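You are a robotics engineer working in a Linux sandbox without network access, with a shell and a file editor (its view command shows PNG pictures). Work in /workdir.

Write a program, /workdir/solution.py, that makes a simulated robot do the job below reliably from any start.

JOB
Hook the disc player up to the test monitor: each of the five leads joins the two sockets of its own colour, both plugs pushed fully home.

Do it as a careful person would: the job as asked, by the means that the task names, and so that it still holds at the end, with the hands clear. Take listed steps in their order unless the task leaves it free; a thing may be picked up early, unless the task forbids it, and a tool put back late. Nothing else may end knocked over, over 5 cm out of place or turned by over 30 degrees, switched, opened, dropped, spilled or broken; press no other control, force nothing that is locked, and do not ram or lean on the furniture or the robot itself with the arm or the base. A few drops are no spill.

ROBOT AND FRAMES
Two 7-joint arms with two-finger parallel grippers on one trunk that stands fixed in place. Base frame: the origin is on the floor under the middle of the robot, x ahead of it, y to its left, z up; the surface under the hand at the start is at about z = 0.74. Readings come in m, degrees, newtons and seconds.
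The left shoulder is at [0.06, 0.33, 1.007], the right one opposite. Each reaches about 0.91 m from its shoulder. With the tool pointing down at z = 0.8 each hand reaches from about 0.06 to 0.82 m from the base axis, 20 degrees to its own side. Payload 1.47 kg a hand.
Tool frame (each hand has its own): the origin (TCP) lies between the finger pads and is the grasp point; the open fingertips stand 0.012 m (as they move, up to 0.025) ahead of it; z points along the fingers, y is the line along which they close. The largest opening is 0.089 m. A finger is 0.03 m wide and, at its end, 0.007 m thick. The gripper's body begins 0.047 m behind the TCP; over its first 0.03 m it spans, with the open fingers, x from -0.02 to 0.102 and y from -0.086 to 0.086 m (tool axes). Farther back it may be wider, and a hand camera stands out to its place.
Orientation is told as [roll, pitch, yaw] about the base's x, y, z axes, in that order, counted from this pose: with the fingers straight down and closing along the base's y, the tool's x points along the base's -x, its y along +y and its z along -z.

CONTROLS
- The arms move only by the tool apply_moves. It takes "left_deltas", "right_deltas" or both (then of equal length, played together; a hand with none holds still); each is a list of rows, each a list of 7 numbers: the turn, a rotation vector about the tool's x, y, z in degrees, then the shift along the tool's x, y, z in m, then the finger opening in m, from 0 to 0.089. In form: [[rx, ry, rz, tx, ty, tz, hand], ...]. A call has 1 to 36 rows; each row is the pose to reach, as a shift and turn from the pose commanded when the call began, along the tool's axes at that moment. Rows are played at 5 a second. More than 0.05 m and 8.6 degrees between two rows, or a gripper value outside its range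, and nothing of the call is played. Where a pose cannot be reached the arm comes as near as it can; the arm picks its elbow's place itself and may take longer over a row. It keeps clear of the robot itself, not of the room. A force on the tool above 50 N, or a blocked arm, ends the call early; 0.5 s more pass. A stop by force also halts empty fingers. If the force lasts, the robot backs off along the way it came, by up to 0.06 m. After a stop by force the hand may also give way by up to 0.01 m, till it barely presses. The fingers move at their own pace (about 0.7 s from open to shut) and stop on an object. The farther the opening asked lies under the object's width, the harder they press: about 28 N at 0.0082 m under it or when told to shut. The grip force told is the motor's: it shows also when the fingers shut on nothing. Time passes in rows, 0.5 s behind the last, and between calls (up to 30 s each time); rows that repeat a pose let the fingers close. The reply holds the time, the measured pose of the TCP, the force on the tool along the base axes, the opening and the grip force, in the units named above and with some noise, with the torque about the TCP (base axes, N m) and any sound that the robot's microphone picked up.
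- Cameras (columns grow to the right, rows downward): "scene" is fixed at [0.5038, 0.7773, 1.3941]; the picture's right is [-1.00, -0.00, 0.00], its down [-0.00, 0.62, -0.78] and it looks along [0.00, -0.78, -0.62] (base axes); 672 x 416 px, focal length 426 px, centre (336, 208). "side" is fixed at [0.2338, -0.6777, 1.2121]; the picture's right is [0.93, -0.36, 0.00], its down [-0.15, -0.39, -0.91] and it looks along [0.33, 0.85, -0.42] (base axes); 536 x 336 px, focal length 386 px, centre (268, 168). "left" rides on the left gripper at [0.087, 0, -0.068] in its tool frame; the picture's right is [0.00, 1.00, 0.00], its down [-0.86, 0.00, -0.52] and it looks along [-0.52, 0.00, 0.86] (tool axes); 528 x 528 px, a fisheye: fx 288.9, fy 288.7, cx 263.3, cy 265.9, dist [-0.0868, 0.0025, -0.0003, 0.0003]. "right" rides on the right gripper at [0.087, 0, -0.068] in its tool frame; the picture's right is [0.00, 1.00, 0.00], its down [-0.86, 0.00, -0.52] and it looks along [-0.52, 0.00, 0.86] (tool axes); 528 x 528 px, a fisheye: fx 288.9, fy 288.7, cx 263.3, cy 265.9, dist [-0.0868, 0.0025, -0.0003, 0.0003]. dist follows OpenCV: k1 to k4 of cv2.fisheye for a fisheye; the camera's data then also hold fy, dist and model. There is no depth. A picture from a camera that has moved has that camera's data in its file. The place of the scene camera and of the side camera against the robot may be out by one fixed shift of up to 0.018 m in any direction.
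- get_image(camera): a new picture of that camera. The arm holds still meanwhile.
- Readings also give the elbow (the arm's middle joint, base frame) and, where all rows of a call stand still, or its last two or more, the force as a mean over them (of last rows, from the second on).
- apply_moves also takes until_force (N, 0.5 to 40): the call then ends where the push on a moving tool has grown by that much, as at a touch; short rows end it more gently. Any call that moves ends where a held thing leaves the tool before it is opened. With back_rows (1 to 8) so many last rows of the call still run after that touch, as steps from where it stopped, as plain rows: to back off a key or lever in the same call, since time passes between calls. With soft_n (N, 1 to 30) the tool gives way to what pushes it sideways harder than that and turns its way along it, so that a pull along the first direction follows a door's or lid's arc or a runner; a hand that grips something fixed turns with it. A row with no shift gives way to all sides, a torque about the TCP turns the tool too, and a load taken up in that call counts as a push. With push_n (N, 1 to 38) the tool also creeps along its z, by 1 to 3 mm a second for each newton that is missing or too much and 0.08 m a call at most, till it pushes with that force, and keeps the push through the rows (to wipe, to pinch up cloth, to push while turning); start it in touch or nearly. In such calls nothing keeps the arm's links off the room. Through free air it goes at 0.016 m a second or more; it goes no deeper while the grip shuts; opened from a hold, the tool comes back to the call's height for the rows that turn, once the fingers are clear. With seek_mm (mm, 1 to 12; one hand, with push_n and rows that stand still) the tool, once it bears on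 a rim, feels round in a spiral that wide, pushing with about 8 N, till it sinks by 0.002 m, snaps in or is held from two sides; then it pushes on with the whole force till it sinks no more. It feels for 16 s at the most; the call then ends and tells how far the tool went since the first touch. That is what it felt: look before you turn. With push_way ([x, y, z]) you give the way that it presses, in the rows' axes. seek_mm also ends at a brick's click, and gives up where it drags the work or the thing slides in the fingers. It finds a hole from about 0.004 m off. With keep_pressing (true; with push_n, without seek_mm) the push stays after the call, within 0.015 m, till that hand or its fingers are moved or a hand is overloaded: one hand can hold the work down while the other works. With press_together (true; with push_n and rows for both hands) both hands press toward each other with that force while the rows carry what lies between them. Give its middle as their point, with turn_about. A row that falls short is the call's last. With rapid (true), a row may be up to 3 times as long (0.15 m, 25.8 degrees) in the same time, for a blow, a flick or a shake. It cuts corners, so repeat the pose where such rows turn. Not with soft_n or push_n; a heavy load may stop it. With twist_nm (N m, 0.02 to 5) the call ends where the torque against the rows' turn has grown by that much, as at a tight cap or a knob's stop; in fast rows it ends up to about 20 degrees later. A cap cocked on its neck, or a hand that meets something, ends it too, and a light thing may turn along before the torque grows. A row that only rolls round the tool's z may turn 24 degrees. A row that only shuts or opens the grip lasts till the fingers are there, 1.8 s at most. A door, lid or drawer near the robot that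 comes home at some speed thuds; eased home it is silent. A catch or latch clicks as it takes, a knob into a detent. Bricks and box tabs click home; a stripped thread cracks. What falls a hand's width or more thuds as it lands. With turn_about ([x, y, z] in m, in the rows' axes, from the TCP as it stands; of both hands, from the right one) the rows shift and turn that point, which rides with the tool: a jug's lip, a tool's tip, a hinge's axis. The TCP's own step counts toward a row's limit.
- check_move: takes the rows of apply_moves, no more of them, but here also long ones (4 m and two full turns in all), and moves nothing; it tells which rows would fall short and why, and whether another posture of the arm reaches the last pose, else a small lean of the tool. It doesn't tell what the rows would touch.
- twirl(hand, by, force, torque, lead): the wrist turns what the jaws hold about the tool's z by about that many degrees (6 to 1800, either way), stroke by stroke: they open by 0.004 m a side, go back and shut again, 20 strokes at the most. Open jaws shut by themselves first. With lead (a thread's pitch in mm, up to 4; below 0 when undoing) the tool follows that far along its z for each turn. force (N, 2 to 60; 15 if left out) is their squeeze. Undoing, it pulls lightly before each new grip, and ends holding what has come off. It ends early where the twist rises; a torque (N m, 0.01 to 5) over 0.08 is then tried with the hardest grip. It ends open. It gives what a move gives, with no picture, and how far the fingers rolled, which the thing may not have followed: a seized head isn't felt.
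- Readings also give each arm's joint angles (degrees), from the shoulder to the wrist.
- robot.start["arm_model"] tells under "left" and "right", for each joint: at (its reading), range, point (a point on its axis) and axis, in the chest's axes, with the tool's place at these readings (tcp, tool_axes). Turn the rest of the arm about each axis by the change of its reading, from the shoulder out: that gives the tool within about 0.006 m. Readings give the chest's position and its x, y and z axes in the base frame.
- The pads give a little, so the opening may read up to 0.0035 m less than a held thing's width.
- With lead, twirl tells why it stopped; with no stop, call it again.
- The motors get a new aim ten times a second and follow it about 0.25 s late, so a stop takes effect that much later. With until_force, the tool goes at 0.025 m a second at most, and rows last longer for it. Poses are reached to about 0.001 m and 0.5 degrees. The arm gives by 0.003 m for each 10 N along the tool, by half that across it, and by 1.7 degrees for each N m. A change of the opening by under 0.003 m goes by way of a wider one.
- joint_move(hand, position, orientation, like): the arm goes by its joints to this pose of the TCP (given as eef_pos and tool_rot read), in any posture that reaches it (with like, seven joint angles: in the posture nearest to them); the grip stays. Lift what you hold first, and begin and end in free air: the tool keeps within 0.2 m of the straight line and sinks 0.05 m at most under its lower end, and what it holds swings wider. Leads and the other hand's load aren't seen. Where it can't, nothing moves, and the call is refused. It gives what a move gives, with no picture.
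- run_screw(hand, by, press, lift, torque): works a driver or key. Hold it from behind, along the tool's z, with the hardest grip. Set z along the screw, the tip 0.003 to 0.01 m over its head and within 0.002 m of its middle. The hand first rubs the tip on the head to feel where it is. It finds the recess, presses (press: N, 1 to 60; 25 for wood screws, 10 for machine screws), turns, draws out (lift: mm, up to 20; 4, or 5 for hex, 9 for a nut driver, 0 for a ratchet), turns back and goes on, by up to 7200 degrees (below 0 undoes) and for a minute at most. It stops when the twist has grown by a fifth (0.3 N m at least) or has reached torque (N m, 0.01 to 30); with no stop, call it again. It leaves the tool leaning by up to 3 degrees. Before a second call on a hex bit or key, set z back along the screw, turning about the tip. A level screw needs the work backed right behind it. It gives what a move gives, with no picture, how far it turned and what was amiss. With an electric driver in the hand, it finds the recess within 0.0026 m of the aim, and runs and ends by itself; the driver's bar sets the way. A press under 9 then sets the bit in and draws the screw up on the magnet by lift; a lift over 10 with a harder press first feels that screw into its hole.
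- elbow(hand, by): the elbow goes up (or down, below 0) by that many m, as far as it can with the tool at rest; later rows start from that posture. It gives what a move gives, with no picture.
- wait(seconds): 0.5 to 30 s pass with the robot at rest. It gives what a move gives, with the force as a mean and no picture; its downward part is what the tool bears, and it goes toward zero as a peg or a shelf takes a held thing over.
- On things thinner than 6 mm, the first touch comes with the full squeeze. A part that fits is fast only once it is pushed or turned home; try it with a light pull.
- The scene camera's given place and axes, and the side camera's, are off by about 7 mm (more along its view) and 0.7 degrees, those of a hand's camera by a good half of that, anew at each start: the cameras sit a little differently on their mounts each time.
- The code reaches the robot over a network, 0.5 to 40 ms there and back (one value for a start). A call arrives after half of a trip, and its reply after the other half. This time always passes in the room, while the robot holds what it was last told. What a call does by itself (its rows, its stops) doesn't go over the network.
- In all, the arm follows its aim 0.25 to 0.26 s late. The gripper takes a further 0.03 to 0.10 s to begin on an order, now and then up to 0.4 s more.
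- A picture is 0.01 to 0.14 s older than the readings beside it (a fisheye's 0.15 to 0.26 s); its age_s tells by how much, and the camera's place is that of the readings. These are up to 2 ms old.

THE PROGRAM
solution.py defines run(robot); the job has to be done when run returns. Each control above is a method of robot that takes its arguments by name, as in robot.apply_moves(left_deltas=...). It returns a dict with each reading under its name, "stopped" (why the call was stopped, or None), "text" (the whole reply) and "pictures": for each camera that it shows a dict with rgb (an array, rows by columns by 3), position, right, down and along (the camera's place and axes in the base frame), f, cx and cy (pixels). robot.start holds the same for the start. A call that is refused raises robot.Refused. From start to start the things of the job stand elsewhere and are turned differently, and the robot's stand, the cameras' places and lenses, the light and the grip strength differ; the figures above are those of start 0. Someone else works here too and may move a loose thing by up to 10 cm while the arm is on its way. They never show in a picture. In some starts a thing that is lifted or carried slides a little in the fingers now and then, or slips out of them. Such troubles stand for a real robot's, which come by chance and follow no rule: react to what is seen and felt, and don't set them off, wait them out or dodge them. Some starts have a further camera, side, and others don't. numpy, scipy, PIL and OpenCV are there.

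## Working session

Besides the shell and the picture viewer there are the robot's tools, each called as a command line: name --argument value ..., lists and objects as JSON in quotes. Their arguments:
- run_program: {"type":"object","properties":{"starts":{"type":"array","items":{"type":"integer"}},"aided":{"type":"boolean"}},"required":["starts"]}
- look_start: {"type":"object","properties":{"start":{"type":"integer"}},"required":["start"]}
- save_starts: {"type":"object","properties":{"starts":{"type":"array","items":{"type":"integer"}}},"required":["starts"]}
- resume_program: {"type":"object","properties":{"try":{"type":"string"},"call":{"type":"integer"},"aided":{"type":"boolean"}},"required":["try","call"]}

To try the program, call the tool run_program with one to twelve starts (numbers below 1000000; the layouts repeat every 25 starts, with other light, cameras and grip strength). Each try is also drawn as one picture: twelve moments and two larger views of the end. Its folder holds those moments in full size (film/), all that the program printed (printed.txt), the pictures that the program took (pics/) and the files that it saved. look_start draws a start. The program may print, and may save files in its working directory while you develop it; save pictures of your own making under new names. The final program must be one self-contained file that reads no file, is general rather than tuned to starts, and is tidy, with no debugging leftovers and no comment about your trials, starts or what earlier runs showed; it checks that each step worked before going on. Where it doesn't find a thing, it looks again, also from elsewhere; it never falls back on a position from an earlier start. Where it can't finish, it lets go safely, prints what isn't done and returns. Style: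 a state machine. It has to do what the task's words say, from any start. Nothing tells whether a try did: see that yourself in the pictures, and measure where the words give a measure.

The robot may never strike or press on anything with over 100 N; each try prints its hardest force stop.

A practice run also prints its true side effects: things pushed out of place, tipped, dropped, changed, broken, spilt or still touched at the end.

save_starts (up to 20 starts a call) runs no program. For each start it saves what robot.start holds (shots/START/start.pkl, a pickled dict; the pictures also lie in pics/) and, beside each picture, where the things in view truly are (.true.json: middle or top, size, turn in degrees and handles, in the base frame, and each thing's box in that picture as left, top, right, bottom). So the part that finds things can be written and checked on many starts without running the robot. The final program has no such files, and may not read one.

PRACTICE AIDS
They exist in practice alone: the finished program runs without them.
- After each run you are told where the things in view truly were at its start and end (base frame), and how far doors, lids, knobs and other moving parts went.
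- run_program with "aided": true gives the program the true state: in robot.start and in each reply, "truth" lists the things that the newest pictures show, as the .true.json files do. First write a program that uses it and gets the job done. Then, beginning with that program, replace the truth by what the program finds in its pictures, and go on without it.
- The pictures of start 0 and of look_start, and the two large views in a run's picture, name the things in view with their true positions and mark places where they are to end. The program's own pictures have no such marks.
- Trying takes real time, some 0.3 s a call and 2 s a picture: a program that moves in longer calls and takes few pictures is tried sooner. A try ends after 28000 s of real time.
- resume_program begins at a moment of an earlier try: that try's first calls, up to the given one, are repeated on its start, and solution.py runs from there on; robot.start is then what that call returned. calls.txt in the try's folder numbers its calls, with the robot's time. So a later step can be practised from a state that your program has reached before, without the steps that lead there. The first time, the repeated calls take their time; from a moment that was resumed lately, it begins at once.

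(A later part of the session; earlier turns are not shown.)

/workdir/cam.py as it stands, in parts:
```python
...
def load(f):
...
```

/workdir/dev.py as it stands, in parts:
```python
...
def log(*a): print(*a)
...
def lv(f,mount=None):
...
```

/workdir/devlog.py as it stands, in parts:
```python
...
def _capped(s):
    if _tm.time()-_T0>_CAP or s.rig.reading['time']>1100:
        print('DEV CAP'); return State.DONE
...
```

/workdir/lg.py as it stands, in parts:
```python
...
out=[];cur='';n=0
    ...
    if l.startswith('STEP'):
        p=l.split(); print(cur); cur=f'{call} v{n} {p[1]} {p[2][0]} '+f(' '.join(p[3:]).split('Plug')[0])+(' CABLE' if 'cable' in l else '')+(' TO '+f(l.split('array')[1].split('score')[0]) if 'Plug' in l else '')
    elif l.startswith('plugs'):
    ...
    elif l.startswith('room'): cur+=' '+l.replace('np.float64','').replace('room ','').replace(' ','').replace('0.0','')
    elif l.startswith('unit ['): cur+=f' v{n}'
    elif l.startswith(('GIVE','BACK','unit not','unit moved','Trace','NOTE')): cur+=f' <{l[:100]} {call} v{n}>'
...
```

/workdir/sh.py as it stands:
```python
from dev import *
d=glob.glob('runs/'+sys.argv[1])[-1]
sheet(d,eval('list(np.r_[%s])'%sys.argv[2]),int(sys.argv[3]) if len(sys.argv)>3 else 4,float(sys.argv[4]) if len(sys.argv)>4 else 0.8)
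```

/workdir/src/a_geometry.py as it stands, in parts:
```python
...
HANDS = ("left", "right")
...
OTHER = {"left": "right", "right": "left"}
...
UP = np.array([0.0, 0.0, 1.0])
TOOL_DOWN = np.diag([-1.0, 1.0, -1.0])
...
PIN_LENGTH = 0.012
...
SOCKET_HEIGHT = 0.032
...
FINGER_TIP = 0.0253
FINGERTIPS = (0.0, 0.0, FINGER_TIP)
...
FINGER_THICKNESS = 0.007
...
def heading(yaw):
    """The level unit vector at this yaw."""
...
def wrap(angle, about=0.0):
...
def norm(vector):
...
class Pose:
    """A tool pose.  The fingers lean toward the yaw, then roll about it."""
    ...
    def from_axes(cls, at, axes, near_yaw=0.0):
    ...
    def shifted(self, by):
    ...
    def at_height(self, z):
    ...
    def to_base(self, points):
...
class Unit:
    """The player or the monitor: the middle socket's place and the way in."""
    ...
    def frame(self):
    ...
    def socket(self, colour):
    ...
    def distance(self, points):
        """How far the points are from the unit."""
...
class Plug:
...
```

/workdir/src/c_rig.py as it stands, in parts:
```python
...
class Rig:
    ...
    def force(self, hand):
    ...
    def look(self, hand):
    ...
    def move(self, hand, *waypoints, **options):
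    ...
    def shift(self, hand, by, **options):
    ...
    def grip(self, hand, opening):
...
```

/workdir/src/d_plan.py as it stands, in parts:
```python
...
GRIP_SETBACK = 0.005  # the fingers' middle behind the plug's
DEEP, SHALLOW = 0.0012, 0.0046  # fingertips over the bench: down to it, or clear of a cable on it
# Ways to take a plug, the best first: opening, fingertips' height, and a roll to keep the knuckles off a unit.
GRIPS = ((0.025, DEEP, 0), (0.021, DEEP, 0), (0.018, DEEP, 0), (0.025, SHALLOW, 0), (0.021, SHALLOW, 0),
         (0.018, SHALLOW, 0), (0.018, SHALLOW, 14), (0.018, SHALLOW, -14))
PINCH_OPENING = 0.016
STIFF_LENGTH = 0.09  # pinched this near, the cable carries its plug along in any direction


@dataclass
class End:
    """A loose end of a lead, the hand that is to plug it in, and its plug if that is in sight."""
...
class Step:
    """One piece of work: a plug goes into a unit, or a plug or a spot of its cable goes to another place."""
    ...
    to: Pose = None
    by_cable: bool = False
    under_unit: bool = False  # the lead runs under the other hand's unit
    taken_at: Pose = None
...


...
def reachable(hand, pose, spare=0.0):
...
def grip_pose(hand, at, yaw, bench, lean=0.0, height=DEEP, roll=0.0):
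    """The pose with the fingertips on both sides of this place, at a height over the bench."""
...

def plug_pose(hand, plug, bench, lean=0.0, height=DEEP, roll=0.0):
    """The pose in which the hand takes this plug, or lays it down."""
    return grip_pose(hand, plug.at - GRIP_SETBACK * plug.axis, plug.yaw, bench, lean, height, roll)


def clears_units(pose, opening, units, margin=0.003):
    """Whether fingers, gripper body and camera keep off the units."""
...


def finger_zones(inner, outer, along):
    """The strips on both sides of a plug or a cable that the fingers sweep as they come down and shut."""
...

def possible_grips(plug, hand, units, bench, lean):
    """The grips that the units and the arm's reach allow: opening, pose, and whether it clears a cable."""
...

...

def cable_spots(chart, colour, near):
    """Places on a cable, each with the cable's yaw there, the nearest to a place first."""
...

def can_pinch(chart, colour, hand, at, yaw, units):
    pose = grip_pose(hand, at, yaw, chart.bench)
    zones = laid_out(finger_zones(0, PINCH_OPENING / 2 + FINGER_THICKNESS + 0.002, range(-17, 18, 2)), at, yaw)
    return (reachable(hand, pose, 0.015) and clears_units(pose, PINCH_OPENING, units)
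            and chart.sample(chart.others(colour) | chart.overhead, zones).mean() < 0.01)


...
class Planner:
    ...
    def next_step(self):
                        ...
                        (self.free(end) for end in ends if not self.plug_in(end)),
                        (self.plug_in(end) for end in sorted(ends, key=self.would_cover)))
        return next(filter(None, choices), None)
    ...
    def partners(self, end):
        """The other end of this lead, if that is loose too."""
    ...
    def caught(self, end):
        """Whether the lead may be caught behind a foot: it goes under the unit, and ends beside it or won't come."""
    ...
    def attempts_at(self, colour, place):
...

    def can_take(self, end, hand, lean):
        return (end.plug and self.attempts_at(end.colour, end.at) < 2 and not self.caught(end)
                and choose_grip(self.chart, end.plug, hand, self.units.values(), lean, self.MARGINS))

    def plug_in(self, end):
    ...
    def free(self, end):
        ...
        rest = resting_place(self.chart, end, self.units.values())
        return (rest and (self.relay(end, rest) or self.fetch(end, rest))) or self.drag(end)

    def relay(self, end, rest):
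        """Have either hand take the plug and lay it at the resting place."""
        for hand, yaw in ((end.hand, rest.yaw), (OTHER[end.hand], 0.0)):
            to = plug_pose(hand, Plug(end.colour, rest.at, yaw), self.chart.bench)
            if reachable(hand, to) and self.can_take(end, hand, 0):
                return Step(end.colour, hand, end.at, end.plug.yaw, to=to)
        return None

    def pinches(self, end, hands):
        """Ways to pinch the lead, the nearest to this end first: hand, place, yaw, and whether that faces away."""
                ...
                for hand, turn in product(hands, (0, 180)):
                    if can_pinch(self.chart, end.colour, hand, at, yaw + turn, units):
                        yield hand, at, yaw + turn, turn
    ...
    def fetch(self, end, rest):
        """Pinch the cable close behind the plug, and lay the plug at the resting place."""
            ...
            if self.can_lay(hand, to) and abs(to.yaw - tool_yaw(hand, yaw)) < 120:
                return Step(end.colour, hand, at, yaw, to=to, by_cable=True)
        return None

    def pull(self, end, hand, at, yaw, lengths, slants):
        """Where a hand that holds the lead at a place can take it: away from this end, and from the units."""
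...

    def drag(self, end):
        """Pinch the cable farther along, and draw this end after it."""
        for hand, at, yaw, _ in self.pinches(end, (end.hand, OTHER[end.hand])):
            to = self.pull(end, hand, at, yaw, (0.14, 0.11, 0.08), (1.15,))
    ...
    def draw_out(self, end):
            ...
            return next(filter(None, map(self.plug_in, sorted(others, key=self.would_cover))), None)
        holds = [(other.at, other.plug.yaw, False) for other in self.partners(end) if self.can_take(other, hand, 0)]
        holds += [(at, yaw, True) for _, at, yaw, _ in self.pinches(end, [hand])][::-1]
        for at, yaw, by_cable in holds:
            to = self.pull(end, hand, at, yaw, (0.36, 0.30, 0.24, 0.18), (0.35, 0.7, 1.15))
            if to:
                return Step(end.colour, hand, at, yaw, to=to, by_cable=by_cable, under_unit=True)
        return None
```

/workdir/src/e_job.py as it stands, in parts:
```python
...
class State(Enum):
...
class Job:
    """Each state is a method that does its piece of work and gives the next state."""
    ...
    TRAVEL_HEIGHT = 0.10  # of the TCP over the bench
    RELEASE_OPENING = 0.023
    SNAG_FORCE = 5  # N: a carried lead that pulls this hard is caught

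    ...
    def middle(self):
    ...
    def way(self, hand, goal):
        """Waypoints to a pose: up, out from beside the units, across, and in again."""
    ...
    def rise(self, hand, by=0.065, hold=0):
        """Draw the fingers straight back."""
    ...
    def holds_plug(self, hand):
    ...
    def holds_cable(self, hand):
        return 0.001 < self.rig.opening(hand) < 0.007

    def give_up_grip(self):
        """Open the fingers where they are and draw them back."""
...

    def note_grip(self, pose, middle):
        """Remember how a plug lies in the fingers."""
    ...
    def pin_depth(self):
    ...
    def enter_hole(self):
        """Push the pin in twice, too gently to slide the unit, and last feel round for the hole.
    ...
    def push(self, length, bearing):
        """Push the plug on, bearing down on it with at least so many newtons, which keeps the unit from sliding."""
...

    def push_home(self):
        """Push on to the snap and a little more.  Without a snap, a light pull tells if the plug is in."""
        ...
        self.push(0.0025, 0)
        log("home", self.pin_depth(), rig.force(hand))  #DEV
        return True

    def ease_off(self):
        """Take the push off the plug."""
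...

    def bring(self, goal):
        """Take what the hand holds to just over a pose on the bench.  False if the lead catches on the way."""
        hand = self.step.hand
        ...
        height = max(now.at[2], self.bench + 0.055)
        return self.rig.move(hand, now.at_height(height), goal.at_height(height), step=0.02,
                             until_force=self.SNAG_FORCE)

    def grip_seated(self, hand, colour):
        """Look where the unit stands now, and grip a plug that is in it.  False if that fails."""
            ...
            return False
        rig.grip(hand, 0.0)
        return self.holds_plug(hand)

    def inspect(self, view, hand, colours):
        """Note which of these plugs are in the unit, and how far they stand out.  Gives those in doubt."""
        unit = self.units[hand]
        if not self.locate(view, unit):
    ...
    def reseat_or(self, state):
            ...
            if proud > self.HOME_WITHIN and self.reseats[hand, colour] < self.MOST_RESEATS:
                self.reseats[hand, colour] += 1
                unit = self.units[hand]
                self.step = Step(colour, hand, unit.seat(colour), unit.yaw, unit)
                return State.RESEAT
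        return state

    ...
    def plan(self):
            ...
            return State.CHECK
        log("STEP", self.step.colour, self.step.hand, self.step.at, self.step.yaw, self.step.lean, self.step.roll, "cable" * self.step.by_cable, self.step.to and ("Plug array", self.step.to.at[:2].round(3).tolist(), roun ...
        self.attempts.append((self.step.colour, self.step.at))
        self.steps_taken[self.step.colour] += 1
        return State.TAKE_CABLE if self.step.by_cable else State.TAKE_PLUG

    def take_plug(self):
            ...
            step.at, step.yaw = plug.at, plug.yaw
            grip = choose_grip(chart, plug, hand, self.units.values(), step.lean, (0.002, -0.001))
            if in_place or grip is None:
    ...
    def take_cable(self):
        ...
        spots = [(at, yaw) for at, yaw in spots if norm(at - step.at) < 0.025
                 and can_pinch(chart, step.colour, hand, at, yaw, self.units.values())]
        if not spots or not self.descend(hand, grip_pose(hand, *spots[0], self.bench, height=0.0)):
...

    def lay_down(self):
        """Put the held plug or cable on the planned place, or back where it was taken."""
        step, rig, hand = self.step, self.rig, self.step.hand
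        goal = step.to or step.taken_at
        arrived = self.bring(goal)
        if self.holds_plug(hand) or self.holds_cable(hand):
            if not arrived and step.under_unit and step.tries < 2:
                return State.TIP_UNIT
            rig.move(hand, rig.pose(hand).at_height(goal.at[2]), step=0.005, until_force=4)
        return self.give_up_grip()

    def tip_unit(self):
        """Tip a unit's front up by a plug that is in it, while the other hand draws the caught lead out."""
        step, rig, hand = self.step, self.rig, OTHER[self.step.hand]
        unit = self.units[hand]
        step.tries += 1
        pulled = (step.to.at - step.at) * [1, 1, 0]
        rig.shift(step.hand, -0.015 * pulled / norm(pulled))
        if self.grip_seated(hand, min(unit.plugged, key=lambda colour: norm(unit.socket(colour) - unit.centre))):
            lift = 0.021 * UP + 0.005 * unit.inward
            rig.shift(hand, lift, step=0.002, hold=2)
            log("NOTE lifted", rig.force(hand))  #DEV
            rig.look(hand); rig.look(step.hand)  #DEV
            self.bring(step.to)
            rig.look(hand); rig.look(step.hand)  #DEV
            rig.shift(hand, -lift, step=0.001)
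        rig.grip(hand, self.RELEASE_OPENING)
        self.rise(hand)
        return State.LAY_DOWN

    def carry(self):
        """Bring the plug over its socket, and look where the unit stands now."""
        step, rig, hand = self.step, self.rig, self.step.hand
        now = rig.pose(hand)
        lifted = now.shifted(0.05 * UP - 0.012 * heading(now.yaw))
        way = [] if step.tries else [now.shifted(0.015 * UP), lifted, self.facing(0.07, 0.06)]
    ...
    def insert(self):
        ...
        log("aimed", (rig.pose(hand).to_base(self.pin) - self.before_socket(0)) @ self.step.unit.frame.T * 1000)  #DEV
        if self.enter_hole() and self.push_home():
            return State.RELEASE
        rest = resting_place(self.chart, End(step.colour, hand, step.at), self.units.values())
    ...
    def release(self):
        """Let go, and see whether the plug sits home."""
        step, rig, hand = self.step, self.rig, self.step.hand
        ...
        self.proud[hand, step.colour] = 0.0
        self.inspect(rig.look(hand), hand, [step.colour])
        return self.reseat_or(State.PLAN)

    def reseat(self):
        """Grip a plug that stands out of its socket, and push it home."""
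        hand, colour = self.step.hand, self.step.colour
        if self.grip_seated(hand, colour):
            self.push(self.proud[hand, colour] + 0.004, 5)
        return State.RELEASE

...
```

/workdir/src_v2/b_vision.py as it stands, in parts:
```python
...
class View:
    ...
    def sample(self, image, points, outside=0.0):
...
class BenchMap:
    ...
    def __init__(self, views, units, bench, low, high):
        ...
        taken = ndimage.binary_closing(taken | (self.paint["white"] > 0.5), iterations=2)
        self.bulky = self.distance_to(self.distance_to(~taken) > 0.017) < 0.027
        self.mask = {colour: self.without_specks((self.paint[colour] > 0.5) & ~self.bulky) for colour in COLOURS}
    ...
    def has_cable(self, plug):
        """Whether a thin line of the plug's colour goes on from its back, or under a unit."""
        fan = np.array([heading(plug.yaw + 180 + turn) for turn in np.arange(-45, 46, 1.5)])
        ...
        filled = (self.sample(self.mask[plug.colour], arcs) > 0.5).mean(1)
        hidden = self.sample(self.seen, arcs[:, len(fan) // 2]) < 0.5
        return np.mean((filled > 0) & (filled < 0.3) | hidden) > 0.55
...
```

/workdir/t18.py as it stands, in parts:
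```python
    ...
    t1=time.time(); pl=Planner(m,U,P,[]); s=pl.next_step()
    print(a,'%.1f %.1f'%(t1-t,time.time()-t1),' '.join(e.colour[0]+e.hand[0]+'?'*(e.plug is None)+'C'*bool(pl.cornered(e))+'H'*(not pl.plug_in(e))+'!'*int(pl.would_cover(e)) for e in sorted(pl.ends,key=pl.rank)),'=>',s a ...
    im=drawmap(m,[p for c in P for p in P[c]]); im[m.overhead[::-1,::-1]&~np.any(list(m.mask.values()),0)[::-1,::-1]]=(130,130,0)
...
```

```bash
cd /workdir && cat x3.py; python3 lg.py '015_start55' | cut -c1-200 | head -24; grep -h '^STEP' runs/015_*/log.txt | awk '{print $(NF-2),$(NF-1)}' | grep -v -i 'plug\|array\|[\[,]' | sort | uniq -c | sort -rn | head; grep -h '^room' runs/015_*/log.txt | sed 's/0.0012,/D/;s/0.0046,/S/' | sort | uniq -c | sort -rn | head -20
```

```text
def run(robot):
    rig=Rig(robot); hand='left'; side=1; rig.asked={'left':WIDE_OPEN,'right':0.0}
    rig.mount['left']=np.array([0.0023, -0.00209, -0.00158, -0.00556, 0.00376, 0.00122])
    unit=Unit(np.array([0.68971, 0.17407, 0.77224]),10.086577808249686,('orange', 'white', 'red', 'blue', 'green')); rig.dev_units={'left':unit}
    job=Job(robot); job.rig=rig; job.units={'left':unit}
    def rel(p): return ((rig.pose(hand).to_base(p)-edge)@unit.frame.T*1000).round(1)
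    toe=(0,side*OPEN_SIDE,finger_tip(WIDE_OPEN)); first=True
    def state():
        t=[(t['centre'],t['tilt'],t['yaw']) for t in robot.get_image(camera='scene')['truth'] if t['name']=='disc player']
        return rel(toe),(rig.force(hand)@unit.frame.T).round(1),t
    for roll,z,push in ((42,0,4),(35,0,4),(28,0,5),(35,0.036,8)):
        edge=unit.centre+0.035*unit.frame[1]-SOCKET_HEIGHT*UP+(0.0 if z else 0.04)*unit.frame[1]-(0.018 if z else 0)*unit.frame[1]
        pose=Pose(np.zeros(3),unit.yaw+side*90,0,-side*roll).placed(toe,edge-0.013*unit.inward+z*UP)
        rig.move(hand,*(job.way(hand,pose.shifted(0.03*UP)) if first else [pose.shifted(0.03*UP)])); first=False
        rig.move(hand,pose.shifted(0.005*UP),step=0.005,until_force=4); print('roll',roll,rel(toe),rig.force(hand))
        if not z:
            rig.shift(hand,-0.01*UP,step=0.001,until_force=3); rig.shift(hand,-0.0007*UP,hold=3); print(' rest',rel(toe),rig.force(hand))
        for k in range(9):
            rig.shift(hand,0.002*unit.inward,step=0.001,hold=2)
            if rig.force(hand)@unit.inward<-3.5: break
        print(' fwd',*state()); way=(unit.inward@rig.pose(hand).axes).tolist()
        for k in range(3):
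            rig.shift(hand,0.005*UP,step=0.001,hold=2,push_n=push,push_way=way); print(' up',*state())
        rig.look(hand)
        rig.shift(hand,-0.013*UP-0.002*unit.inward,step=0.002); rig.shift(hand,-0.015*unit.inward+0.002*UP,step=0.004)

#22 v13 blue l 0.647 0.312 0.744 72 0.000 0.000 CABLE TO 0.537 0.225 72 LAY_DOWN
#35 v16 blue r 0.645 -0.132 0.746 -90 0.000 10 (25,012,) v18 d-0 d7 seat -0.77/0.96
#60 v21 green r 0.575 -0.174 0.746 -90 8 10 (25,033,) v23 d7 seat -1.09/0.97
#84 v26 orange l 0.545 0.428 0.746 78 0.000 -0.000 (25,012,) v28 d-1 d0 !STOP(#102) <NOTE sought [ 9.5733 -0.9474 -0.4124] #102 v28> d10 seat -0.4/0.97
#110 v31 orange r 0.604 -0.071 0.746 -84 8 10 (25,033,) v33 d7 <NOTE no snap [0.58 1.65 2.22] #130 v33> <BACK OUT insert+17 #130 v33> LAY_DOWN
#136 v35 orange r 0.569 -0.072 0.746 -90 8 10 (25,033,) v37 d1 d1 !STOP(#154) <NOTE sought [ 6.6195 -0.4062  2.7409] #154 v37> d7 <NOTE no snap [-3.07 -0.78  2.34] #158 v37> <BACK OUT insert+17 #158 v
#166 v39 orange r 0.595 -0.084 0.746 -66 8 10 (25,033,) v41 d1 d1 !STOP(#183) <NOTE sought [ 4.5855 -1.1747  6.243 ] #183 v41> d5 <NOTE no snap [-3.21  1.16  1.27] #187 v41> <BACK OUT insert+17 #187 v
#193 v43 orange r 0.569 -0.074 0.746 -90 8 10 (25,033,) v45 d1 d1 <NOTE sought [2.6224 3.1252 3.3913] #211 v45> d3 <BACK OUT insert+17 #213 v45> LAY_DOWN
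#219 v47 white r 0.503 -0.100 0.746 -90 12 15 (25,043,) v49 d6 seat -0.53/0.96
#243 v52 orange r 0.601 -0.080 0.746 -78 8 10 (25,033,) v54 d1 d1 !STOP(#261) <NOTE sought [ 5.303  -0.6637  4.3349] #261 v54> d5 <NOTE no snap [-5.49 -1.12  2.3 ] #265 v54> <BACK OUT insert+17 #265 v
#273 v56 orange r 0.603 -0.124 0.746 -72 8 10 (25,033,) v58 d0 d0 <NOTE sought [ 6.6283 -0.6958  3.5627] #290 v58> d7 <NOTE no snap [-6.59  1.17  0.45] #294 v58> <BACK OUT insert+17 #294 v58> LAY_DOWN
#300 v60 orange r 0.577 -0.142 0.746 -90 8 10 (25,033,) v62 d1 d1 !STOP(#318) <NOTE sought [ 6.8621 -0.7932  3.0373] #318 v62> d7 <NOTE no snap [-5.98 -2.13  2.95] #322 v62> <BACK OUT insert+17 #322 v
#328 v64 orange r 0.551 -0.154 0.746 -96 8 10 (25,033,) v66 d-1 d-1 !STOP(#346) <NOTE sought [ 4.0722 -1.186   3.7543] #346 v66> d4 <NOTE no snap [-2.22  0.48  1.69] #350 v66> <BACK OUT insert+17 #350
#356 v68 orange r 0.531 -0.132 0.746 -102 8 10 (25,033,) v70 d0 d1 !STOP(#374) <NOTE sought [ 5.786  -0.6053  3.082 ] #374 v70> d6 <NOTE no snap [-2.33  0.83  1.38] #378 v70> <BACK OUT insert+17 #378 
#384 v72 orange r 0.511 -0.110 0.746 -102 8 10 (25,033,) v74 d0 d0 <NOTE sought [ 1.6962  6.9453 -1.9496] #402 v74> d1 <BACK OUT insert+17 #404 v74> LAY_DOWN
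#412 v76 orange r 0.537 -0.124 0.746 -90 8 10 (25,033,) v78 d0 d0 !STOP(#429) <NOTE sought [ 6.344  -0.4809  3.1975] #429 v78> d6 <NOTE no snap [-5.57 -0.87  1.67] #433 v78> <BACK OUT insert+17 #433 v
#439 v80 orange r 0.511 -0.112 0.746 -108 8 10 (25,033,) v82 d1 d0 !STOP(#458) <NOTE sought [ 5.5334 -1.9561  3.7498] #458 v82> d6 <NOTE no snap [-5.72 -1.56  1.98] #462 v82> <BACK OUT insert+17 #462 
#468 v84 orange r 0.507 -0.084 0.746 -102 8 10 (25,033,) v86 d-0 d-0 !STOP(#486) <NOTE sought [ 4.7583 -0.8178  3.3212] #486 v86> d5 <NOTE no snap [-3.71  0.43  2.5 ] #490 v86> <BACK OUT insert+17 #49
     65 0 -0.0
     48 0 0.0
     18 8 10.0
     12 0 10.0
      1 12 15.0
    107 room (0.025, D 0.0)
     18 room (0.025, 0.0033, 0.0)
     10 room (0.025, S 0.0)
      3 room (0.021, D 0.0)
      2 room (0.018, S 14.0)
      2 room (0.018, D 0.0)
      1 room (0.025, 0.0043, 0.0)
      1 room (0.021, S 0.0)
      1 room (0.018, S 0.0)
      1 room (0.018, S -14.0)
```

```bash
cd /workdir && python3 lg.py '015_start56' | cut -c1-200 | tail -12; ls runs/015_start56/v*.pkl | tail -1; sed -n 185,196p runs/015_start55/calls.txt | cut -c1-150
```

```text
#22 v13 green r 0.647 -0.381 0.748 -90 0.000 0.000 (25,012,) v15 d6 seat -0.71/0.96
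#45 v18 orange l 0.671 0.227 0.748 84 0.000 -0.000 (18,046,-14.0) !STOP(#55) <GIVE UP carry+9 #55 v19> miss1@v21
#61 v23 blue r 0.639 -0.275 0.748 -84 0.000 0.000 (25,012,) v25 d5 seat -1.12/0.96 miss3@v28 miss3@v30 miss3@v32
#91 v32 orange r 0.605 -0.292 0.748 -84 0.000 0.000 (25,012,) v34 d6 seat -0.16/0.97
#115 v37 red r 0.509 -0.327 0.748 -84 0.000 0.000 (25,012,) v39 d5 seat -0.34/0.97
#139 v42 red l 0.457 0.179 0.748 96 0.000 -0.000 (25,012,) v44 d5 seat -0.24/0.96
#163 v47 white r 0.463 -0.365 0.748 -84 0.000 0.000 (25,012,) v49 d7 seat -0.59/0.96
#187 v52 white l 0.425 0.199 0.748 66 0.000 -0.000 (25,012,) v54 d6 seat -0.52/0.97
#211 v57 orange l 0.586 0.152 0.746 26 0.000 0.000 CABLE TO 0.585 0.112 91 LAY_DOWN
#225 v60 orange l 0.662 0.205 0.748 48 0.000 -0.000 (18,012,) v62 d5 <NOTE no snap [ 1.3  -2.06  1.3 ] #245 v62> <BACK OUT insert+17 #245 v62> LAY_DOWN
#251 v64 orange l 0.590 0.242 0.748 90 0.000 -0.000 (25,012,) v66 d5 seat 0.58/0.96
#275 v69 green l 0.599 0.147 0.746 61 0.000 0.000 CABLE TO 0.584 0.159 91 LAY_DOWN CHECK seat 0.18/0.96 seat -0.52/0.96 seat -91.66/0.0 seat -103.44/0.0 seat 0.23/0.95 seat -0.62/0.96 seat 0.27/0.96 s
runs/015_start56/v086.pkl
185 356.9 s apply_moves
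186 357.6 s apply_moves
187 359.1 s apply_moves
188 361.0 s apply_moves
189 366.1 s apply_moves
190 369.9 s apply_moves
191 371.2 s apply_moves
192 372.6 s apply_moves
193 376.5 s apply_moves
194 376.5 s get_image
195 376.7 s get_image
196 383.4 s apply_moves
```

```bash
cd /workdir && for d in runs/01[2-5]_*; do grep -h '^units' $d/log.txt | sed -E 's/.*array\(\[[^,]*,[^,]*, *([0-9.]*) *\]\).*/\1/' ; done | tr '\n' ' '; python3 t18.py '015_start56:72' '015_start55:43'; python3 sh.py '015_start56' '69,70' 2 1.0; cp v/a.png v/b.png;  python3 t18.py '015_start56:72' '015_start55:43' >/dev/null
```

```text
0.7723 0.7717 0.7722 0.7725 0.7722 0.7716 0.7727 0.7722 0.7729 0.7725 0.7723 0.7724 0.7715 0.7719 0.774 0.7722 0.7724 0.773 015_start56:72 2.4 1.4 blH glH => None
015_start55:43 1.9 0.3 bl! or gl! wr wl rr rl => ('orange', 'right', '', '')
```

View /workdir/v/b.png

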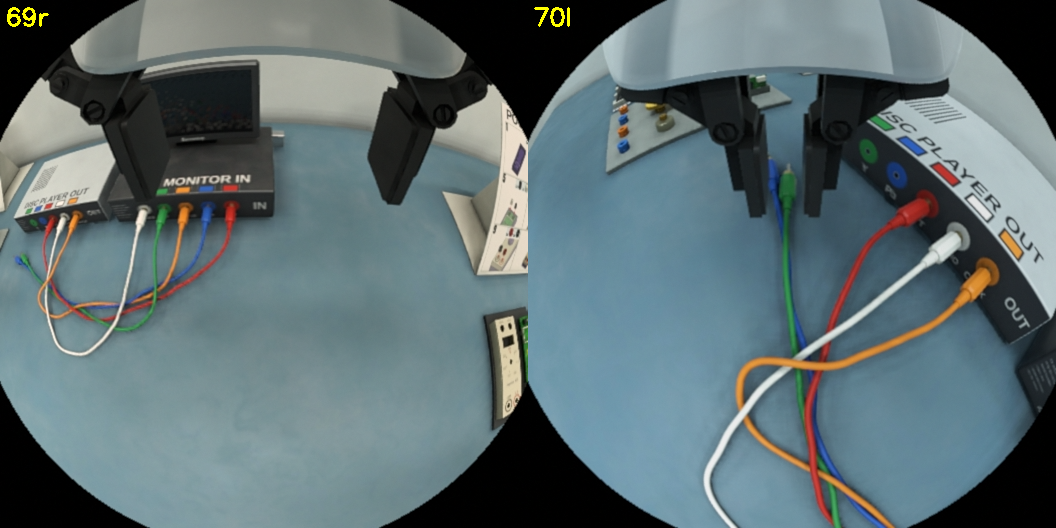

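```bash
cd /workdir && cat > t25.py <<'EOF'
from dev import *
import re
for d in sorted(glob.glob('runs/01[2-5]_*')):
    L=open(d+'/log.txt').read().split('\n')
    for i,l in enumerate(L):
        if 'VIEW' in l: n=int(l.split()[2])
        if l.startswith('room'):
            op=float(re.search(r'\(([\d.]+)',l).group(1))
            calls=[]
            for k in L[i+1:]:
                if not k.startswith('   #'): break
                calls.append(k)
            gave=k.startswith('GIVE')
            c=[k for k in calls if 'w0.01' not in k[-40:] or float(k.split(' w')[-1][:6])>0.0165]
            if not c: continue
            m=re.search(r'n\d+ (\[[^\]]*\]) (\[[^\]]*\]) F(\[[^\]]*\])',c[-1]); p=np.array(eval(m[1])); r=Rotation.from_euler('xyz',eval(m[2]),degrees=True).as_matrix()@TOOL_DOWN
            pose=Pose.from_axes(p,r); U=lv(f'{d}/v{n:03d}.pkl').units; half=op/2
            names=((0.007, FINGER_TIP), (0.013, 0.01), (0.016, -0.017),(0.024, -0.033), (0.034, -0.041))
            pts=[[x, s*(half+y), z] for y,z in names for x in (-0.015,0,0.015) for s in (1,-1)]+[[x, y, z] for x, y in ((-0.03, -0.086), (-0.03, 0), (-0.03, 0.086), (0.03, -0.086), (0.03, 0.086),(0.06, -0.04), (0.06, 0.04), (0.105, -0.02), (0.105, 0.02)) for z in (-0.047, -0.1, -0.16)]
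            P=pose.to_base(pts); dist=np.min([u.distance(P) for u in U],0); j=dist.argmin()
            if dist[j]<0.009 or gave:
                u=min(U,key=lambda u:u.distance(P[j]))
                print(d[5:],n,'GAVE' if gave else 'ok  ',op,'tip z %.1f'%((pose.to_base(FINGERTIPS)[2]-0.74)*1000),'gap %.1f'%(dist[j]*1000),(np.array(pts[j])*1000).round(0),'local',((P[j]-u.centre)@u.frame.T*1000).round(0),'relyaw %.0f roll %.0f'%(wrap(pose.yaw-u.yaw),pose.roll),m[3],'mon'*u.has_screen)
EOF
python3 t25.py
```

```text
012_start21 40 ok   0.025 tip z 0.5 gap 6.3 [-15.  37. -33.] local [ -6. -13.  27.] relyaw -59 roll -0 [0.0, 0.09, -0.19] mon
015_start28 32 GAVE 0.025 tip z 9.6 gap 3.6 [-15.  28. -17.] local [ -4. -83.  19.] relyaw -65 roll -0 [-1.9, -0.3, 0.1] mon
015_start28 35 ok   0.025 tip z 7.8 gap 4.8 [-15.  28. -17.] local [ -5. -85.  18.] relyaw -65 roll 1 [-4.8, -2.2, 4.5] mon
015_start49 42 ok   0.025 tip z 2.8 gap 7.4 [-15. -37. -33.] local [ -7. 124.  28.] relyaw -1 roll 0 [0.06, -0.05, -0.3] mon
015_start50 19 ok   0.018 tip z 5.3 gap 7.8 [-15.  22.  10.] local [ -8. -79.  -7.] relyaw -76 roll 14 [-0.03, 0.11, 0.04] mon
015_start51 14 GAVE 0.018 tip z 9.7 gap 4.3 [-15.  25. -17.] local [  -4. -123.   20.] relyaw -89 roll 0 [-2.1, -0.3, 0.2] mon
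015_start51 17 GAVE 0.021 tip z 12.3 gap 4.6 [-15.  27. -17.] local [  -5. -123.   22.] relyaw -89 roll 0 [-0.4, 0.3, 0.9] mon
015_start51 38 ok   0.018 tip z 4.7 gap 8.3 [-15.  22.  10.] local [  -8. -120.   -7.] relyaw -68 roll 14 [-0.09, -0.12, -0.49] mon
015_start56 19 ok   0.018 tip z 6.9 gap 7.5 [-15. -22.  10.] local [ -8. 110.  -7.] relyaw 80 roll -14 [-0.09, 0.05, -0.08] 
015_start56 61 ok   0.018 tip z 2.9 gap 8.9 [-15. -33. -33.] local [-9. 64. 27.] relyaw 42 roll 0 [0.35, -0.03, 0.62] 
015_start58 14 ok   0.025 tip z 0.7 gap 5.2 [ 15. -37. -33.] local [ -5. 127.  26.] relyaw 87 roll 0 [-0.13, -0.03, 0.24] 
```

```bash
cd /workdir && cp -r src src_v3 && python3 - <<'EOF'
import re
def sub(f,a,b,n=1):
    s=open(f).read(); assert s.count(a)==n,(f,a,s.count(a)); open(f,'w').write(s.replace(a,b))
V='src/b_vision.py'; P='src/d_plan.py'; J='src/e_job.py'
sub(V,"self.bulky = self.distance_to(self.distance_to(~taken) > 0.017) < 0.027","self.bulky = self.without_specks(self.distance_to(self.distance_to(~taken) > 0.017) < 0.027, 4000)")
sub(V,'''or under a unit."""''','''or under something else."""''')
sub(V,"hidden = self.sample(self.seen, arcs[:, len(fan) // 2]) < 0.5","hidden = self.sample(self.seen & ~self.others(plug.colour), arcs[:, len(fan) // 2]) < 0.5")

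sub(P,'''DEEP, SHALLOW = 0.0012, 0.0046  # fingertips over the bench: down to it, or clear of a cable on it
# Ways to take a plug, the best first: opening, fingertips' height, and a roll to keep the knuckles off a unit.
GRIPS = ((0.025, DEEP, 0), (0.021, DEEP, 0), (0.018, DEEP, 0), (0.025, SHALLOW, 0), (0.021, SHALLOW, 0),
         (0.018, SHALLOW, 0), (0.018, SHALLOW, 14), (0.018, SHALLOW, -14))
PINCH_OPENING = 0.016
''','''PIN_SETBACK = -0.031  # the same, where the fingers hold nothing but the pin
DEEP, SHALLOW = 0.0012, 0.0046  # fingertips over the bench: down to it, or clear of a cable on it
# Ways to take a plug by its body, the best first: opening, and a roll to keep the knuckles off a unit.
GRIPS = ((0.025, 0), (0.021, 0), (0.018, 0), (0.018, 14), (0.018, -14))
PIN_OPENING = 0.009
PINCH_OPENING = 0.016
''')
sub(P,'''@dataclass
class End:''','''class Hold(Enum):
    """What the fingers take a lead by."""
    BODY = "body"
    PIN = "pin"
    CABLE = "cable"
    BUNDLE = "cable, and any other that runs beside it"


@dataclass
class End:''')
sub(P,"    by_cable: bool = False\n","    hold: Hold = Hold.BODY\n")
sub(P,'''def plug_pose(hand, plug, bench, lean=0.0, height=DEEP, roll=0.0):
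    """The pose in which the hand takes this plug, or lays it down."""
    return grip_pose(hand, plug.at - GRIP_SETBACK * plug.axis, plug.yaw, bench, lean, height, roll)
''','''def plug_pose(hand, plug, bench, lean=0.0, height=DEEP, roll=0.0, hold=Hold.BODY):
    """The pose in which the hand takes this plug, or lays it down."""
    setback = PIN_SETBACK if hold is Hold.PIN else GRIP_SETBACK
    return grip_pose(hand, plug.at - setback * plug.axis, plug.yaw, bench, lean, height, roll)
''')
sub(P,'''margin=0.003):''','''margin=0.004):''')
sub(P,'''((0.007, FINGER_TIP), (0.013, 0.01), (0.016, -0.017),
                                                      (0.024, -0.033), (0.034, -0.041))''','''((0.007, FINGER_TIP), (0.013, 0.01), (0.018, -0.015),
                                                      (0.021, -0.022), (0.025, -0.033), (0.034, -0.041))''')
s=open(P).read()
a=s.index('def possible_grips('); b=s.index('def cable_spots(')
s=s[:a]+'''def possible_grips(plug, hand, units, bench, lean, hold=Hold.BODY):
    """The grips that the units and the arm's reach allow, each an opening and a pose."""
    for opening, roll in GRIPS if hold is Hold.BODY else [(PIN_OPENING, 0)]:
        pose = plug_pose(hand, plug, bench, lean, SHALLOW, roll, hold)
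        if not (lean and roll) and reachable(hand, pose, 0.015) and clears_units(pose, opening, units):
            yield opening, pose


def choose_grip(chart, plug, hand, units, lean, hold, margins):
    """The opening and the pose with which this plug can be taken among the other leads, or None."""
    aside = np.abs((chart.points - plug.at) @ heading(plug.yaw + 90)) > 0.013
    others = chart.others(plug.colour) | (chart.mask[plug.colour] & aside)
    thick = chart.distance_to(chart.distance_to(~others) > 0.0042) < 0.0065
    grips = list(possible_grips(plug, hand, units, chart.bench, lean, hold))

    def cover(image, points, at):
        return chart.sample(image, laid_out(points, at, plug.yaw)).mean()

    if hold is Hold.BODY and cover(others, patch(range(-18, 7, 2), (-3, 0, 3)), plug.at) > 0.08:
        return None
    for margin, obstacles, (opening, pose) in product(margins, (others, thick), grips):
        zones = finger_zones(0.008 * (hold is Hold.BODY), opening / 2 + FINGER_THICKNESS + margin, range(-16, 17, 2))
        if cover((others if pose.roll else obstacles) | chart.overhead, zones, pose.to_base(FINGERTIPS)) < 0.01:
            return opening, pose
    return None


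'''+s[b:]
open(P,'w').write(s)
sub(P,'''def can_pinch(chart, colour, hand, at, yaw, units):
    pose = grip_pose(hand, at, yaw, chart.bench)
    zones = laid_out(finger_zones(0, PINCH_OPENING / 2 + FINGER_THICKNESS + 0.002, range(-17, 18, 2)), at, yaw)
    return (reachable(hand, pose, 0.015) and clears_units(pose, PINCH_OPENING, units)
            and chart.sample(chart.others(colour) | chart.overhead, zones).mean() < 0.01)
''','''def can_pinch(chart, colour, hand, at, yaw, units, hold):
    pose = grip_pose(hand, at, yaw, chart.bench)
    zones = finger_zones(0.009 * (hold is Hold.BUNDLE), PINCH_OPENING / 2 + FINGER_THICKNESS + 0.002, range(-17, 18, 2))
    return (reachable(hand, pose, 0.015) and clears_units(pose, PINCH_OPENING, units)
            and chart.sample(chart.others(colour) | chart.overhead, laid_out(zones, at, yaw)).mean() < 0.01)
''')
sub(P,'''    def can_take(self, end, hand, lean):
        return (end.plug and self.attempts_at(end.colour, end.at) < 2 and not self.caught(end)
                and choose_grip(self.chart, end.plug, hand, self.units.values(), lean, self.MARGINS))
''','''    def can_take(self, end, hand, lean=0.0, hold=Hold.BODY):
        return (end.plug and self.attempts_at(end.colour, end.at) < 2 + (hold is Hold.PIN) and not self.caught(end)
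                and choose_grip(self.chart, end.plug, hand, self.units.values(), lean, hold, self.MARGINS))
''')
sub(P,'''        return (rest and (self.relay(end, rest) or self.fetch(end, rest))) or self.drag(end)

    def relay(self, end, rest):
        """Have either hand take the plug and lay it at the resting place."""
        for hand, yaw in ((end.hand, rest.yaw), (OTHER[end.hand], 0.0)):
            to = plug_pose(hand, Plug(end.colour, rest.at, yaw), self.chart.bench)
            if reachable(hand, to) and self.can_take(end, hand, 0):
                return Step(end.colour, hand, end.at, end.plug.yaw, to=to)
        return None

    def pinches(self, end, hands):''','''        step = rest and (self.relay(end, rest, Hold.BODY) or self.fetch(end, rest) or self.relay(end, rest, Hold.PIN))
        return step or self.drag(end, Hold.CABLE)

    def relay(self, end, rest, hold):
        """Have either hand take the plug and lay it at the resting place."""
        for hand, yaw in ((end.hand, rest.yaw), (OTHER[end.hand], 0.0)):
            to = plug_pose(hand, Plug(end.colour, rest.at, yaw), self.chart.bench, height=SHALLOW, hold=hold)
            if reachable(hand, to) and self.can_take(end, hand, hold=hold):
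                return Step(end.colour, hand, end.at, end.plug.yaw, to=to, hold=hold)
        return None

    def pinches(self, end, hands, hold=Hold.CABLE):''')
sub(P,"can_pinch(self.chart, end.colour, hand, at, yaw + turn, units)","can_pinch(self.chart, end.colour, hand, at, yaw + turn, units, hold)")
sub(P,'''                return Step(end.colour, hand, at, yaw, to=to, by_cable=True)
        return None

    def pull''','''                return Step(end.colour, hand, at, yaw, to=to, hold=Hold.CABLE)
        return None

    def pull''')
sub(P,'''    def drag(self, end):
        """Pinch the cable farther along, and draw this end after it."""
        for hand, at, yaw, _ in self.pinches(end, (end.hand, OTHER[end.hand])):''','''    def drag(self, end, hold):
        """Pinch the cable farther along, and draw this end after it."""
        for hand, at, yaw, _ in self.pinches(end, (end.hand, OTHER[end.hand]), hold):''')
sub(P,"return Step(end.colour, hand, at, yaw, to=to, by_cable=True)","return Step(end.colour, hand, at, yaw, to=to, hold=hold)")
sub(P,'''        holds = [(other.at, other.plug.yaw, False) for other in self.partners(end) if self.can_take(other, hand, 0)]
        holds += [(at, yaw, True) for _, at, yaw, _ in self.pinches(end, [hand])][::-1]
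        for at, yaw, by_cable in holds:''','''        holds = [(other.at, other.plug.yaw, Hold.BODY) for other in self.partners(end) if self.can_take(other, hand)]
        holds += [(at, yaw, Hold.CABLE) for _, at, yaw, _ in self.pinches(end, [hand])][::-1]
        for at, yaw, hold in holds:''')
sub(P,"to=to, by_cable=by_cable, under_unit=True)","to=to, hold=hold, under_unit=True)")
sub(P,'''                        (self.plug_in(end) for end in sorted(ends, key=self.would_cover)))''','''                        (self.plug_in(end) for end in sorted(ends, key=self.would_cover)),
                        (self.drag(end, Hold.BUNDLE) for end in ends if not self.caught(end)))''')

# ---- job
sub(J,"        return 0.001 < self.rig.opening(hand) < 0.007","        return 0.001 < self.rig.opening(hand) < 0.0095")
sub(J,'''    def note_grip(self, pose, middle):''','''    def seat_in_fingers(self, hand):
        """Press the loosely held plug onto the bench, so that it lies level and deep in the fingers."""
        rig = self.rig
        rig.grip(hand, self.LIGHT_GRIP)
        rig.shift(hand, -0.0075 * UP, step=0.0025, hold=3)
        log("NOTE level %.1f F%.0f" % ((rig.pose(hand).to_base(FINGERTIPS)[2] - self.bench) * 1000, rig.force(hand)[2]))  #DEV
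        rig.shift(hand, 0.0003 * max(rig.force(hand)[2] - 3, 0) * UP)

    def note_grip(self, pose, middle):''')
sub(J,"    RELEASE_OPENING = 0.023\n","    LIGHT_GRIP = 0.0115\n    RELEASE_OPENING = 0.023\n")
s=open(J).read()
a=s.index('    def push_home(self):'); b=s.index('    def ease_off(self):')
s=s[:a]+'''    def push_home(self, travel, bearing):
        """Push on to the snap and a little more.  False if none comes within this travel, or with a firm push."""
        rig, hand, inward = self.rig, self.step.hand, self.step.unit.inward
        start = rig.pose(hand).at
        for least in (bearing, 7, 7, 9, 9, 9):
            if rig.snapped or (rig.pose(hand).at - start) @ inward > travel or rig.force(hand) @ inward < -22:
                break
            self.push(0.004, least)
        if rig.snapped:
            self.push(0.0025, 0)
        log("home", self.pin_depth(), rig.force(hand))  #DEV
        return rig.snapped

    def holds_fast(self):
        """Whether the plug withstands a light pull."""
        rig, hand, inward = self.rig, self.step.hand, self.step.unit.inward
        start = rig.pose(hand).at
        for _ in range(8):
            rig.shift(hand, -0.002 * inward, step=0.001)
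            log("NOTE no snap", rig.force(hand))  #DEV
            if rig.snapped or rig.force(hand) @ inward > 3:
                return True
            if (start - rig.pose(hand).at) @ inward > 0.002:
                break
        return False

'''+s[b:]
open(J,'w').write(s)
sub(J,'''    def bring(self, goal):
        """Take what the hand holds to just over a pose on the bench.  False if the lead catches on the way."""''','''    def bring(self, goal, force):
        """Take what the hand holds to just over a pose on the bench.  False if the lead pulls with that force."""''')
sub(J,'''        return self.rig.move(hand, now.at_height(height), goal.at_height(height), step=0.02,
                             until_force=self.SNAG_FORCE)''','''        return self.rig.move(hand, now.at_height(height), goal.at_height(height), step=0.02, until_force=force)''')
sub(J,'''"cable" * self.step.by_cable,''','''"" if self.step.hold is Hold.BODY else "cable" + self.step.hold.name,''')
sub(J,"return State.TAKE_CABLE if self.step.by_cable else State.TAKE_PLUG","return State.TAKE_PLUG if self.step.hold in (Hold.BODY, Hold.PIN) else State.TAKE_CABLE")
sub(J,"self.units.values(), step.lean, (0.002, -0.001))","self.units.values(), step.lean, step.hold, (0.002, -0.001))")
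sub(J,'''        rig.grip(hand, 0.0)
        if not self.holds_plug(hand):
            return self.give_up_grip()
        step.taken_at''','''        if step.hold is Hold.BODY:
            self.seat_in_fingers(hand)
        rig.grip(hand, 0.0)
        if not (self.holds_plug(hand) if step.hold is Hold.BODY else self.holds_cable(hand)):
            return self.give_up_grip()
        step.taken_at''')
sub(J,"at, yaw, self.units.values())]","at, yaw, self.units.values(), step.hold)]")
s=open(J).read()
a=s.index('    def lay_down(self):'); b=s.index('    def carry(self):')
s=s[:a]+'''    def lay_down(self):
        """Put the held plug or cable on the planned place, or back where it was taken."""
        step, rig, hand = self.step, self.rig, self.step.hand
        goal = step.to or step.taken_at
        arrived = self.bring(goal, 3 if step.under_unit else self.SNAG_FORCE)
        if self.holds_plug(hand) or self.holds_cable(hand):
            if not arrived and step.under_unit:
                return State.TIP_UNIT
            rig.move(hand, rig.pose(hand).at_height(goal.at[2]), step=0.005, until_force=4)
        return self.give_up_grip()

    def tip_unit(self):
        """Tip a unit's front up by a plug that is in it, while the other hand draws the caught lead out."""
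        step, rig, hand = self.step, self.rig, OTHER[self.step.hand]
        unit = self.units[hand]
        slack = (step.at - step.to.at) * [1, 1, 0]
        slack *= 0.015 / norm(slack)
        rig.shift(step.hand, slack)
        if self.grip_seated(hand, min(unit.plugged, key=lambda colour: norm(unit.socket(colour) - unit.centre))):
            seat = rig.pose(hand)
            for lift, inward in ((0.034, 0.009), (0.046, 0.014)):  # round the rear feet
                rig.move(hand, seat.shifted(lift * UP + inward * unit.inward), step=0.002, hold=2)
                log("NOTE lifted", rig.force(hand))  #DEV
                rig.look(hand); rig.look(step.hand)  #DEV
                if self.bring(step.to, 3):
                    break
                rig.shift(step.hand, slack)
            rig.move(hand, seat.shifted(0.012 * UP + 0.003 * unit.inward), step=0.002)
            rig.move(hand, seat, step=0.001)
        rig.grip(hand, self.RELEASE_OPENING)
        self.rise(hand)
        step.to, step.under_unit = rig.pose(step.hand).at_height(step.to.at[2]), False
        return State.LAY_DOWN

'''+s[b:]
open(J,'w').write(s)
sub(J,"        if self.enter_hole() and self.push_home():\n","        if self.enter_hole() and (self.push_home(PIN_LENGTH + 0.004 - self.pin_depth(), 0) or self.holds_fast()):\n")
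sub(J,'''        """Let go, and see whether the plug sits home."""''','''        """Let go, and see whether the plug sits home.  One that wasn't heard to snap gets another push."""''')
sub(J,'''        self.inspect(rig.look(hand), hand, [step.colour])
        return self.reseat_or(State.PLAN)''','''        self.inspect(rig.look(hand), hand, [step.colour])
        if step.colour in step.unit.plugged and not (rig.snapped or self.reseats[hand, step.colour]):
            return State.RESEAT
        return self.reseat_or(State.PLAN)''')
sub(J,'''                self.reseats[hand, colour] += 1
                unit = self.units[hand]''','''                unit = self.units[hand]''')
sub(J,'''        if self.grip_seated(hand, colour):
            self.push(self.proud[hand, colour] + 0.004, 5)
''','''        self.reseats[hand, colour] += 1
        self.rig.snapped = False
        if self.grip_seated(hand, colour):
            self.push_home(max(self.proud[hand, colour], 0) + 0.005, 5)
''')
sub(J,'''        log("home", self.pin_depth(), rig.force(hand))  #DEV''','''        log("home", (rig.pose(hand).at - start) @ inward, rig.force(hand))  #DEV''')
sub('t18.py',"'cable'*s.by_cable","s.hold.name")
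sub('lg.py',"(' CABLE' if 'cable' in l else '')","(' '+l.split('cable')[1].split()[0] if 'cable' in l else '')")
sub('lg.py',"    elif l.startswith('unit ['):","    elif l.startswith('NOTE level'): cur+=' L'+l[11:].replace(' ','')\n    elif l.startswith('unit ['):")
EOF
cat > mkx.py <<'EOF'
# mkx.py RUN VIEW NSTEPS: extra file that starts at PLAN with that view's units and mounts
from dev import *
d=glob.glob('runs/'+sys.argv[1])[-1]; n=int(sys.argv[2])
M={}
for i in range(10,n+1):
    D=pickle.load(open(f'{d}/v{i:03d}.pkl','rb')); M[D['hand']]=D['mount'].tolist()
U=[(u[0].tolist(),float(u[1]),u[2],u[3],u[4]) for u in D['units']]
open('x4.py','w').write(f'''
def run(robot):
    job=Job(robot); job.rig.mount={{h:np.array(m) for h,m in {M}.items()}}
    job.units.update(zip(HANDS,[Unit(np.array(u[0]),*u[1:]) for u in {U}]))
    job.bench=job.middle[2]-SOCKET_HEIGHT
    job.proud={{(h,c):0.0 for h,u in job.units.items() for c in u.plugged}}
    log("units",[(u.centre.round(4),round(u.yaw,1),u.has_screen) for u in job.units.values()])
    Job.find_units=lambda s: State.PLAN
    _p=Job.plan
    Job.plan=lambda s: State.DONE if s.rounds[State.PLAN]>{sys.argv[3]} else _p(s)
    global _CAP; _CAP=1e9; robot.start['time']
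    job.run()
''')
EOF
sed -i "s/s.rig.reading\['time'\]>1100/s.rig.reading['time']-s.robot.start['time']>1100/" devlog.py
python3 t18.py '015_start56:72' '015_start56:59' '015_start55:43' '015_start51:13' '015_start28:31' '015_start64:37' && python3 mkx.py 015_start55 43 2 && python3 build.py dev x4.py
cat > t26.py <<'EOF'
from dev import *
v=lv(glob.glob('runs/015_start64')[0]+'/v038.pkl'); U=v.units; b=U[0].centre[2]-SOCKET_HEIGHT
at=v.tool.to_base(FINGERTIPS); m=BenchMap([v],U,b,at-0.13,at+0.13); print(m.find_plugs('green'))
EOF
python3 t26.py
```

```text
015_start56:72 2.3 0.6 blH glH => ('blue', 'left', 'PIN', '')
015_start56:59 1.9 0.9 blH! olH glH! => ('blue', 'left', 'PIN', '')
015_start55:43 2.7 0.4 bl! or gl! wr wl rr rl => ('orange', 'right', 'BODY', '')
015_start51:13 2.5 0.5 bl! br or ol gr gl! wr wl rr!! rl => ('blue', 'right', 'BODY', '')
015_start28:31 2.5 0.5 br gl!! gr or ol wr wl! rr!! rl! => ('blue', 'right', 'BODY', '')
015_start64:37 2.2 0.5 or! gr! gl! bl!! br rr!! rl?H! => ('blue', 'right', 'BODY', '')
1732 lines
[Plug(colour='green', at=array([0.5444    , 0.2625    , 0.74729035]), yaw=90.0, score=0.9993752241134644)]
```

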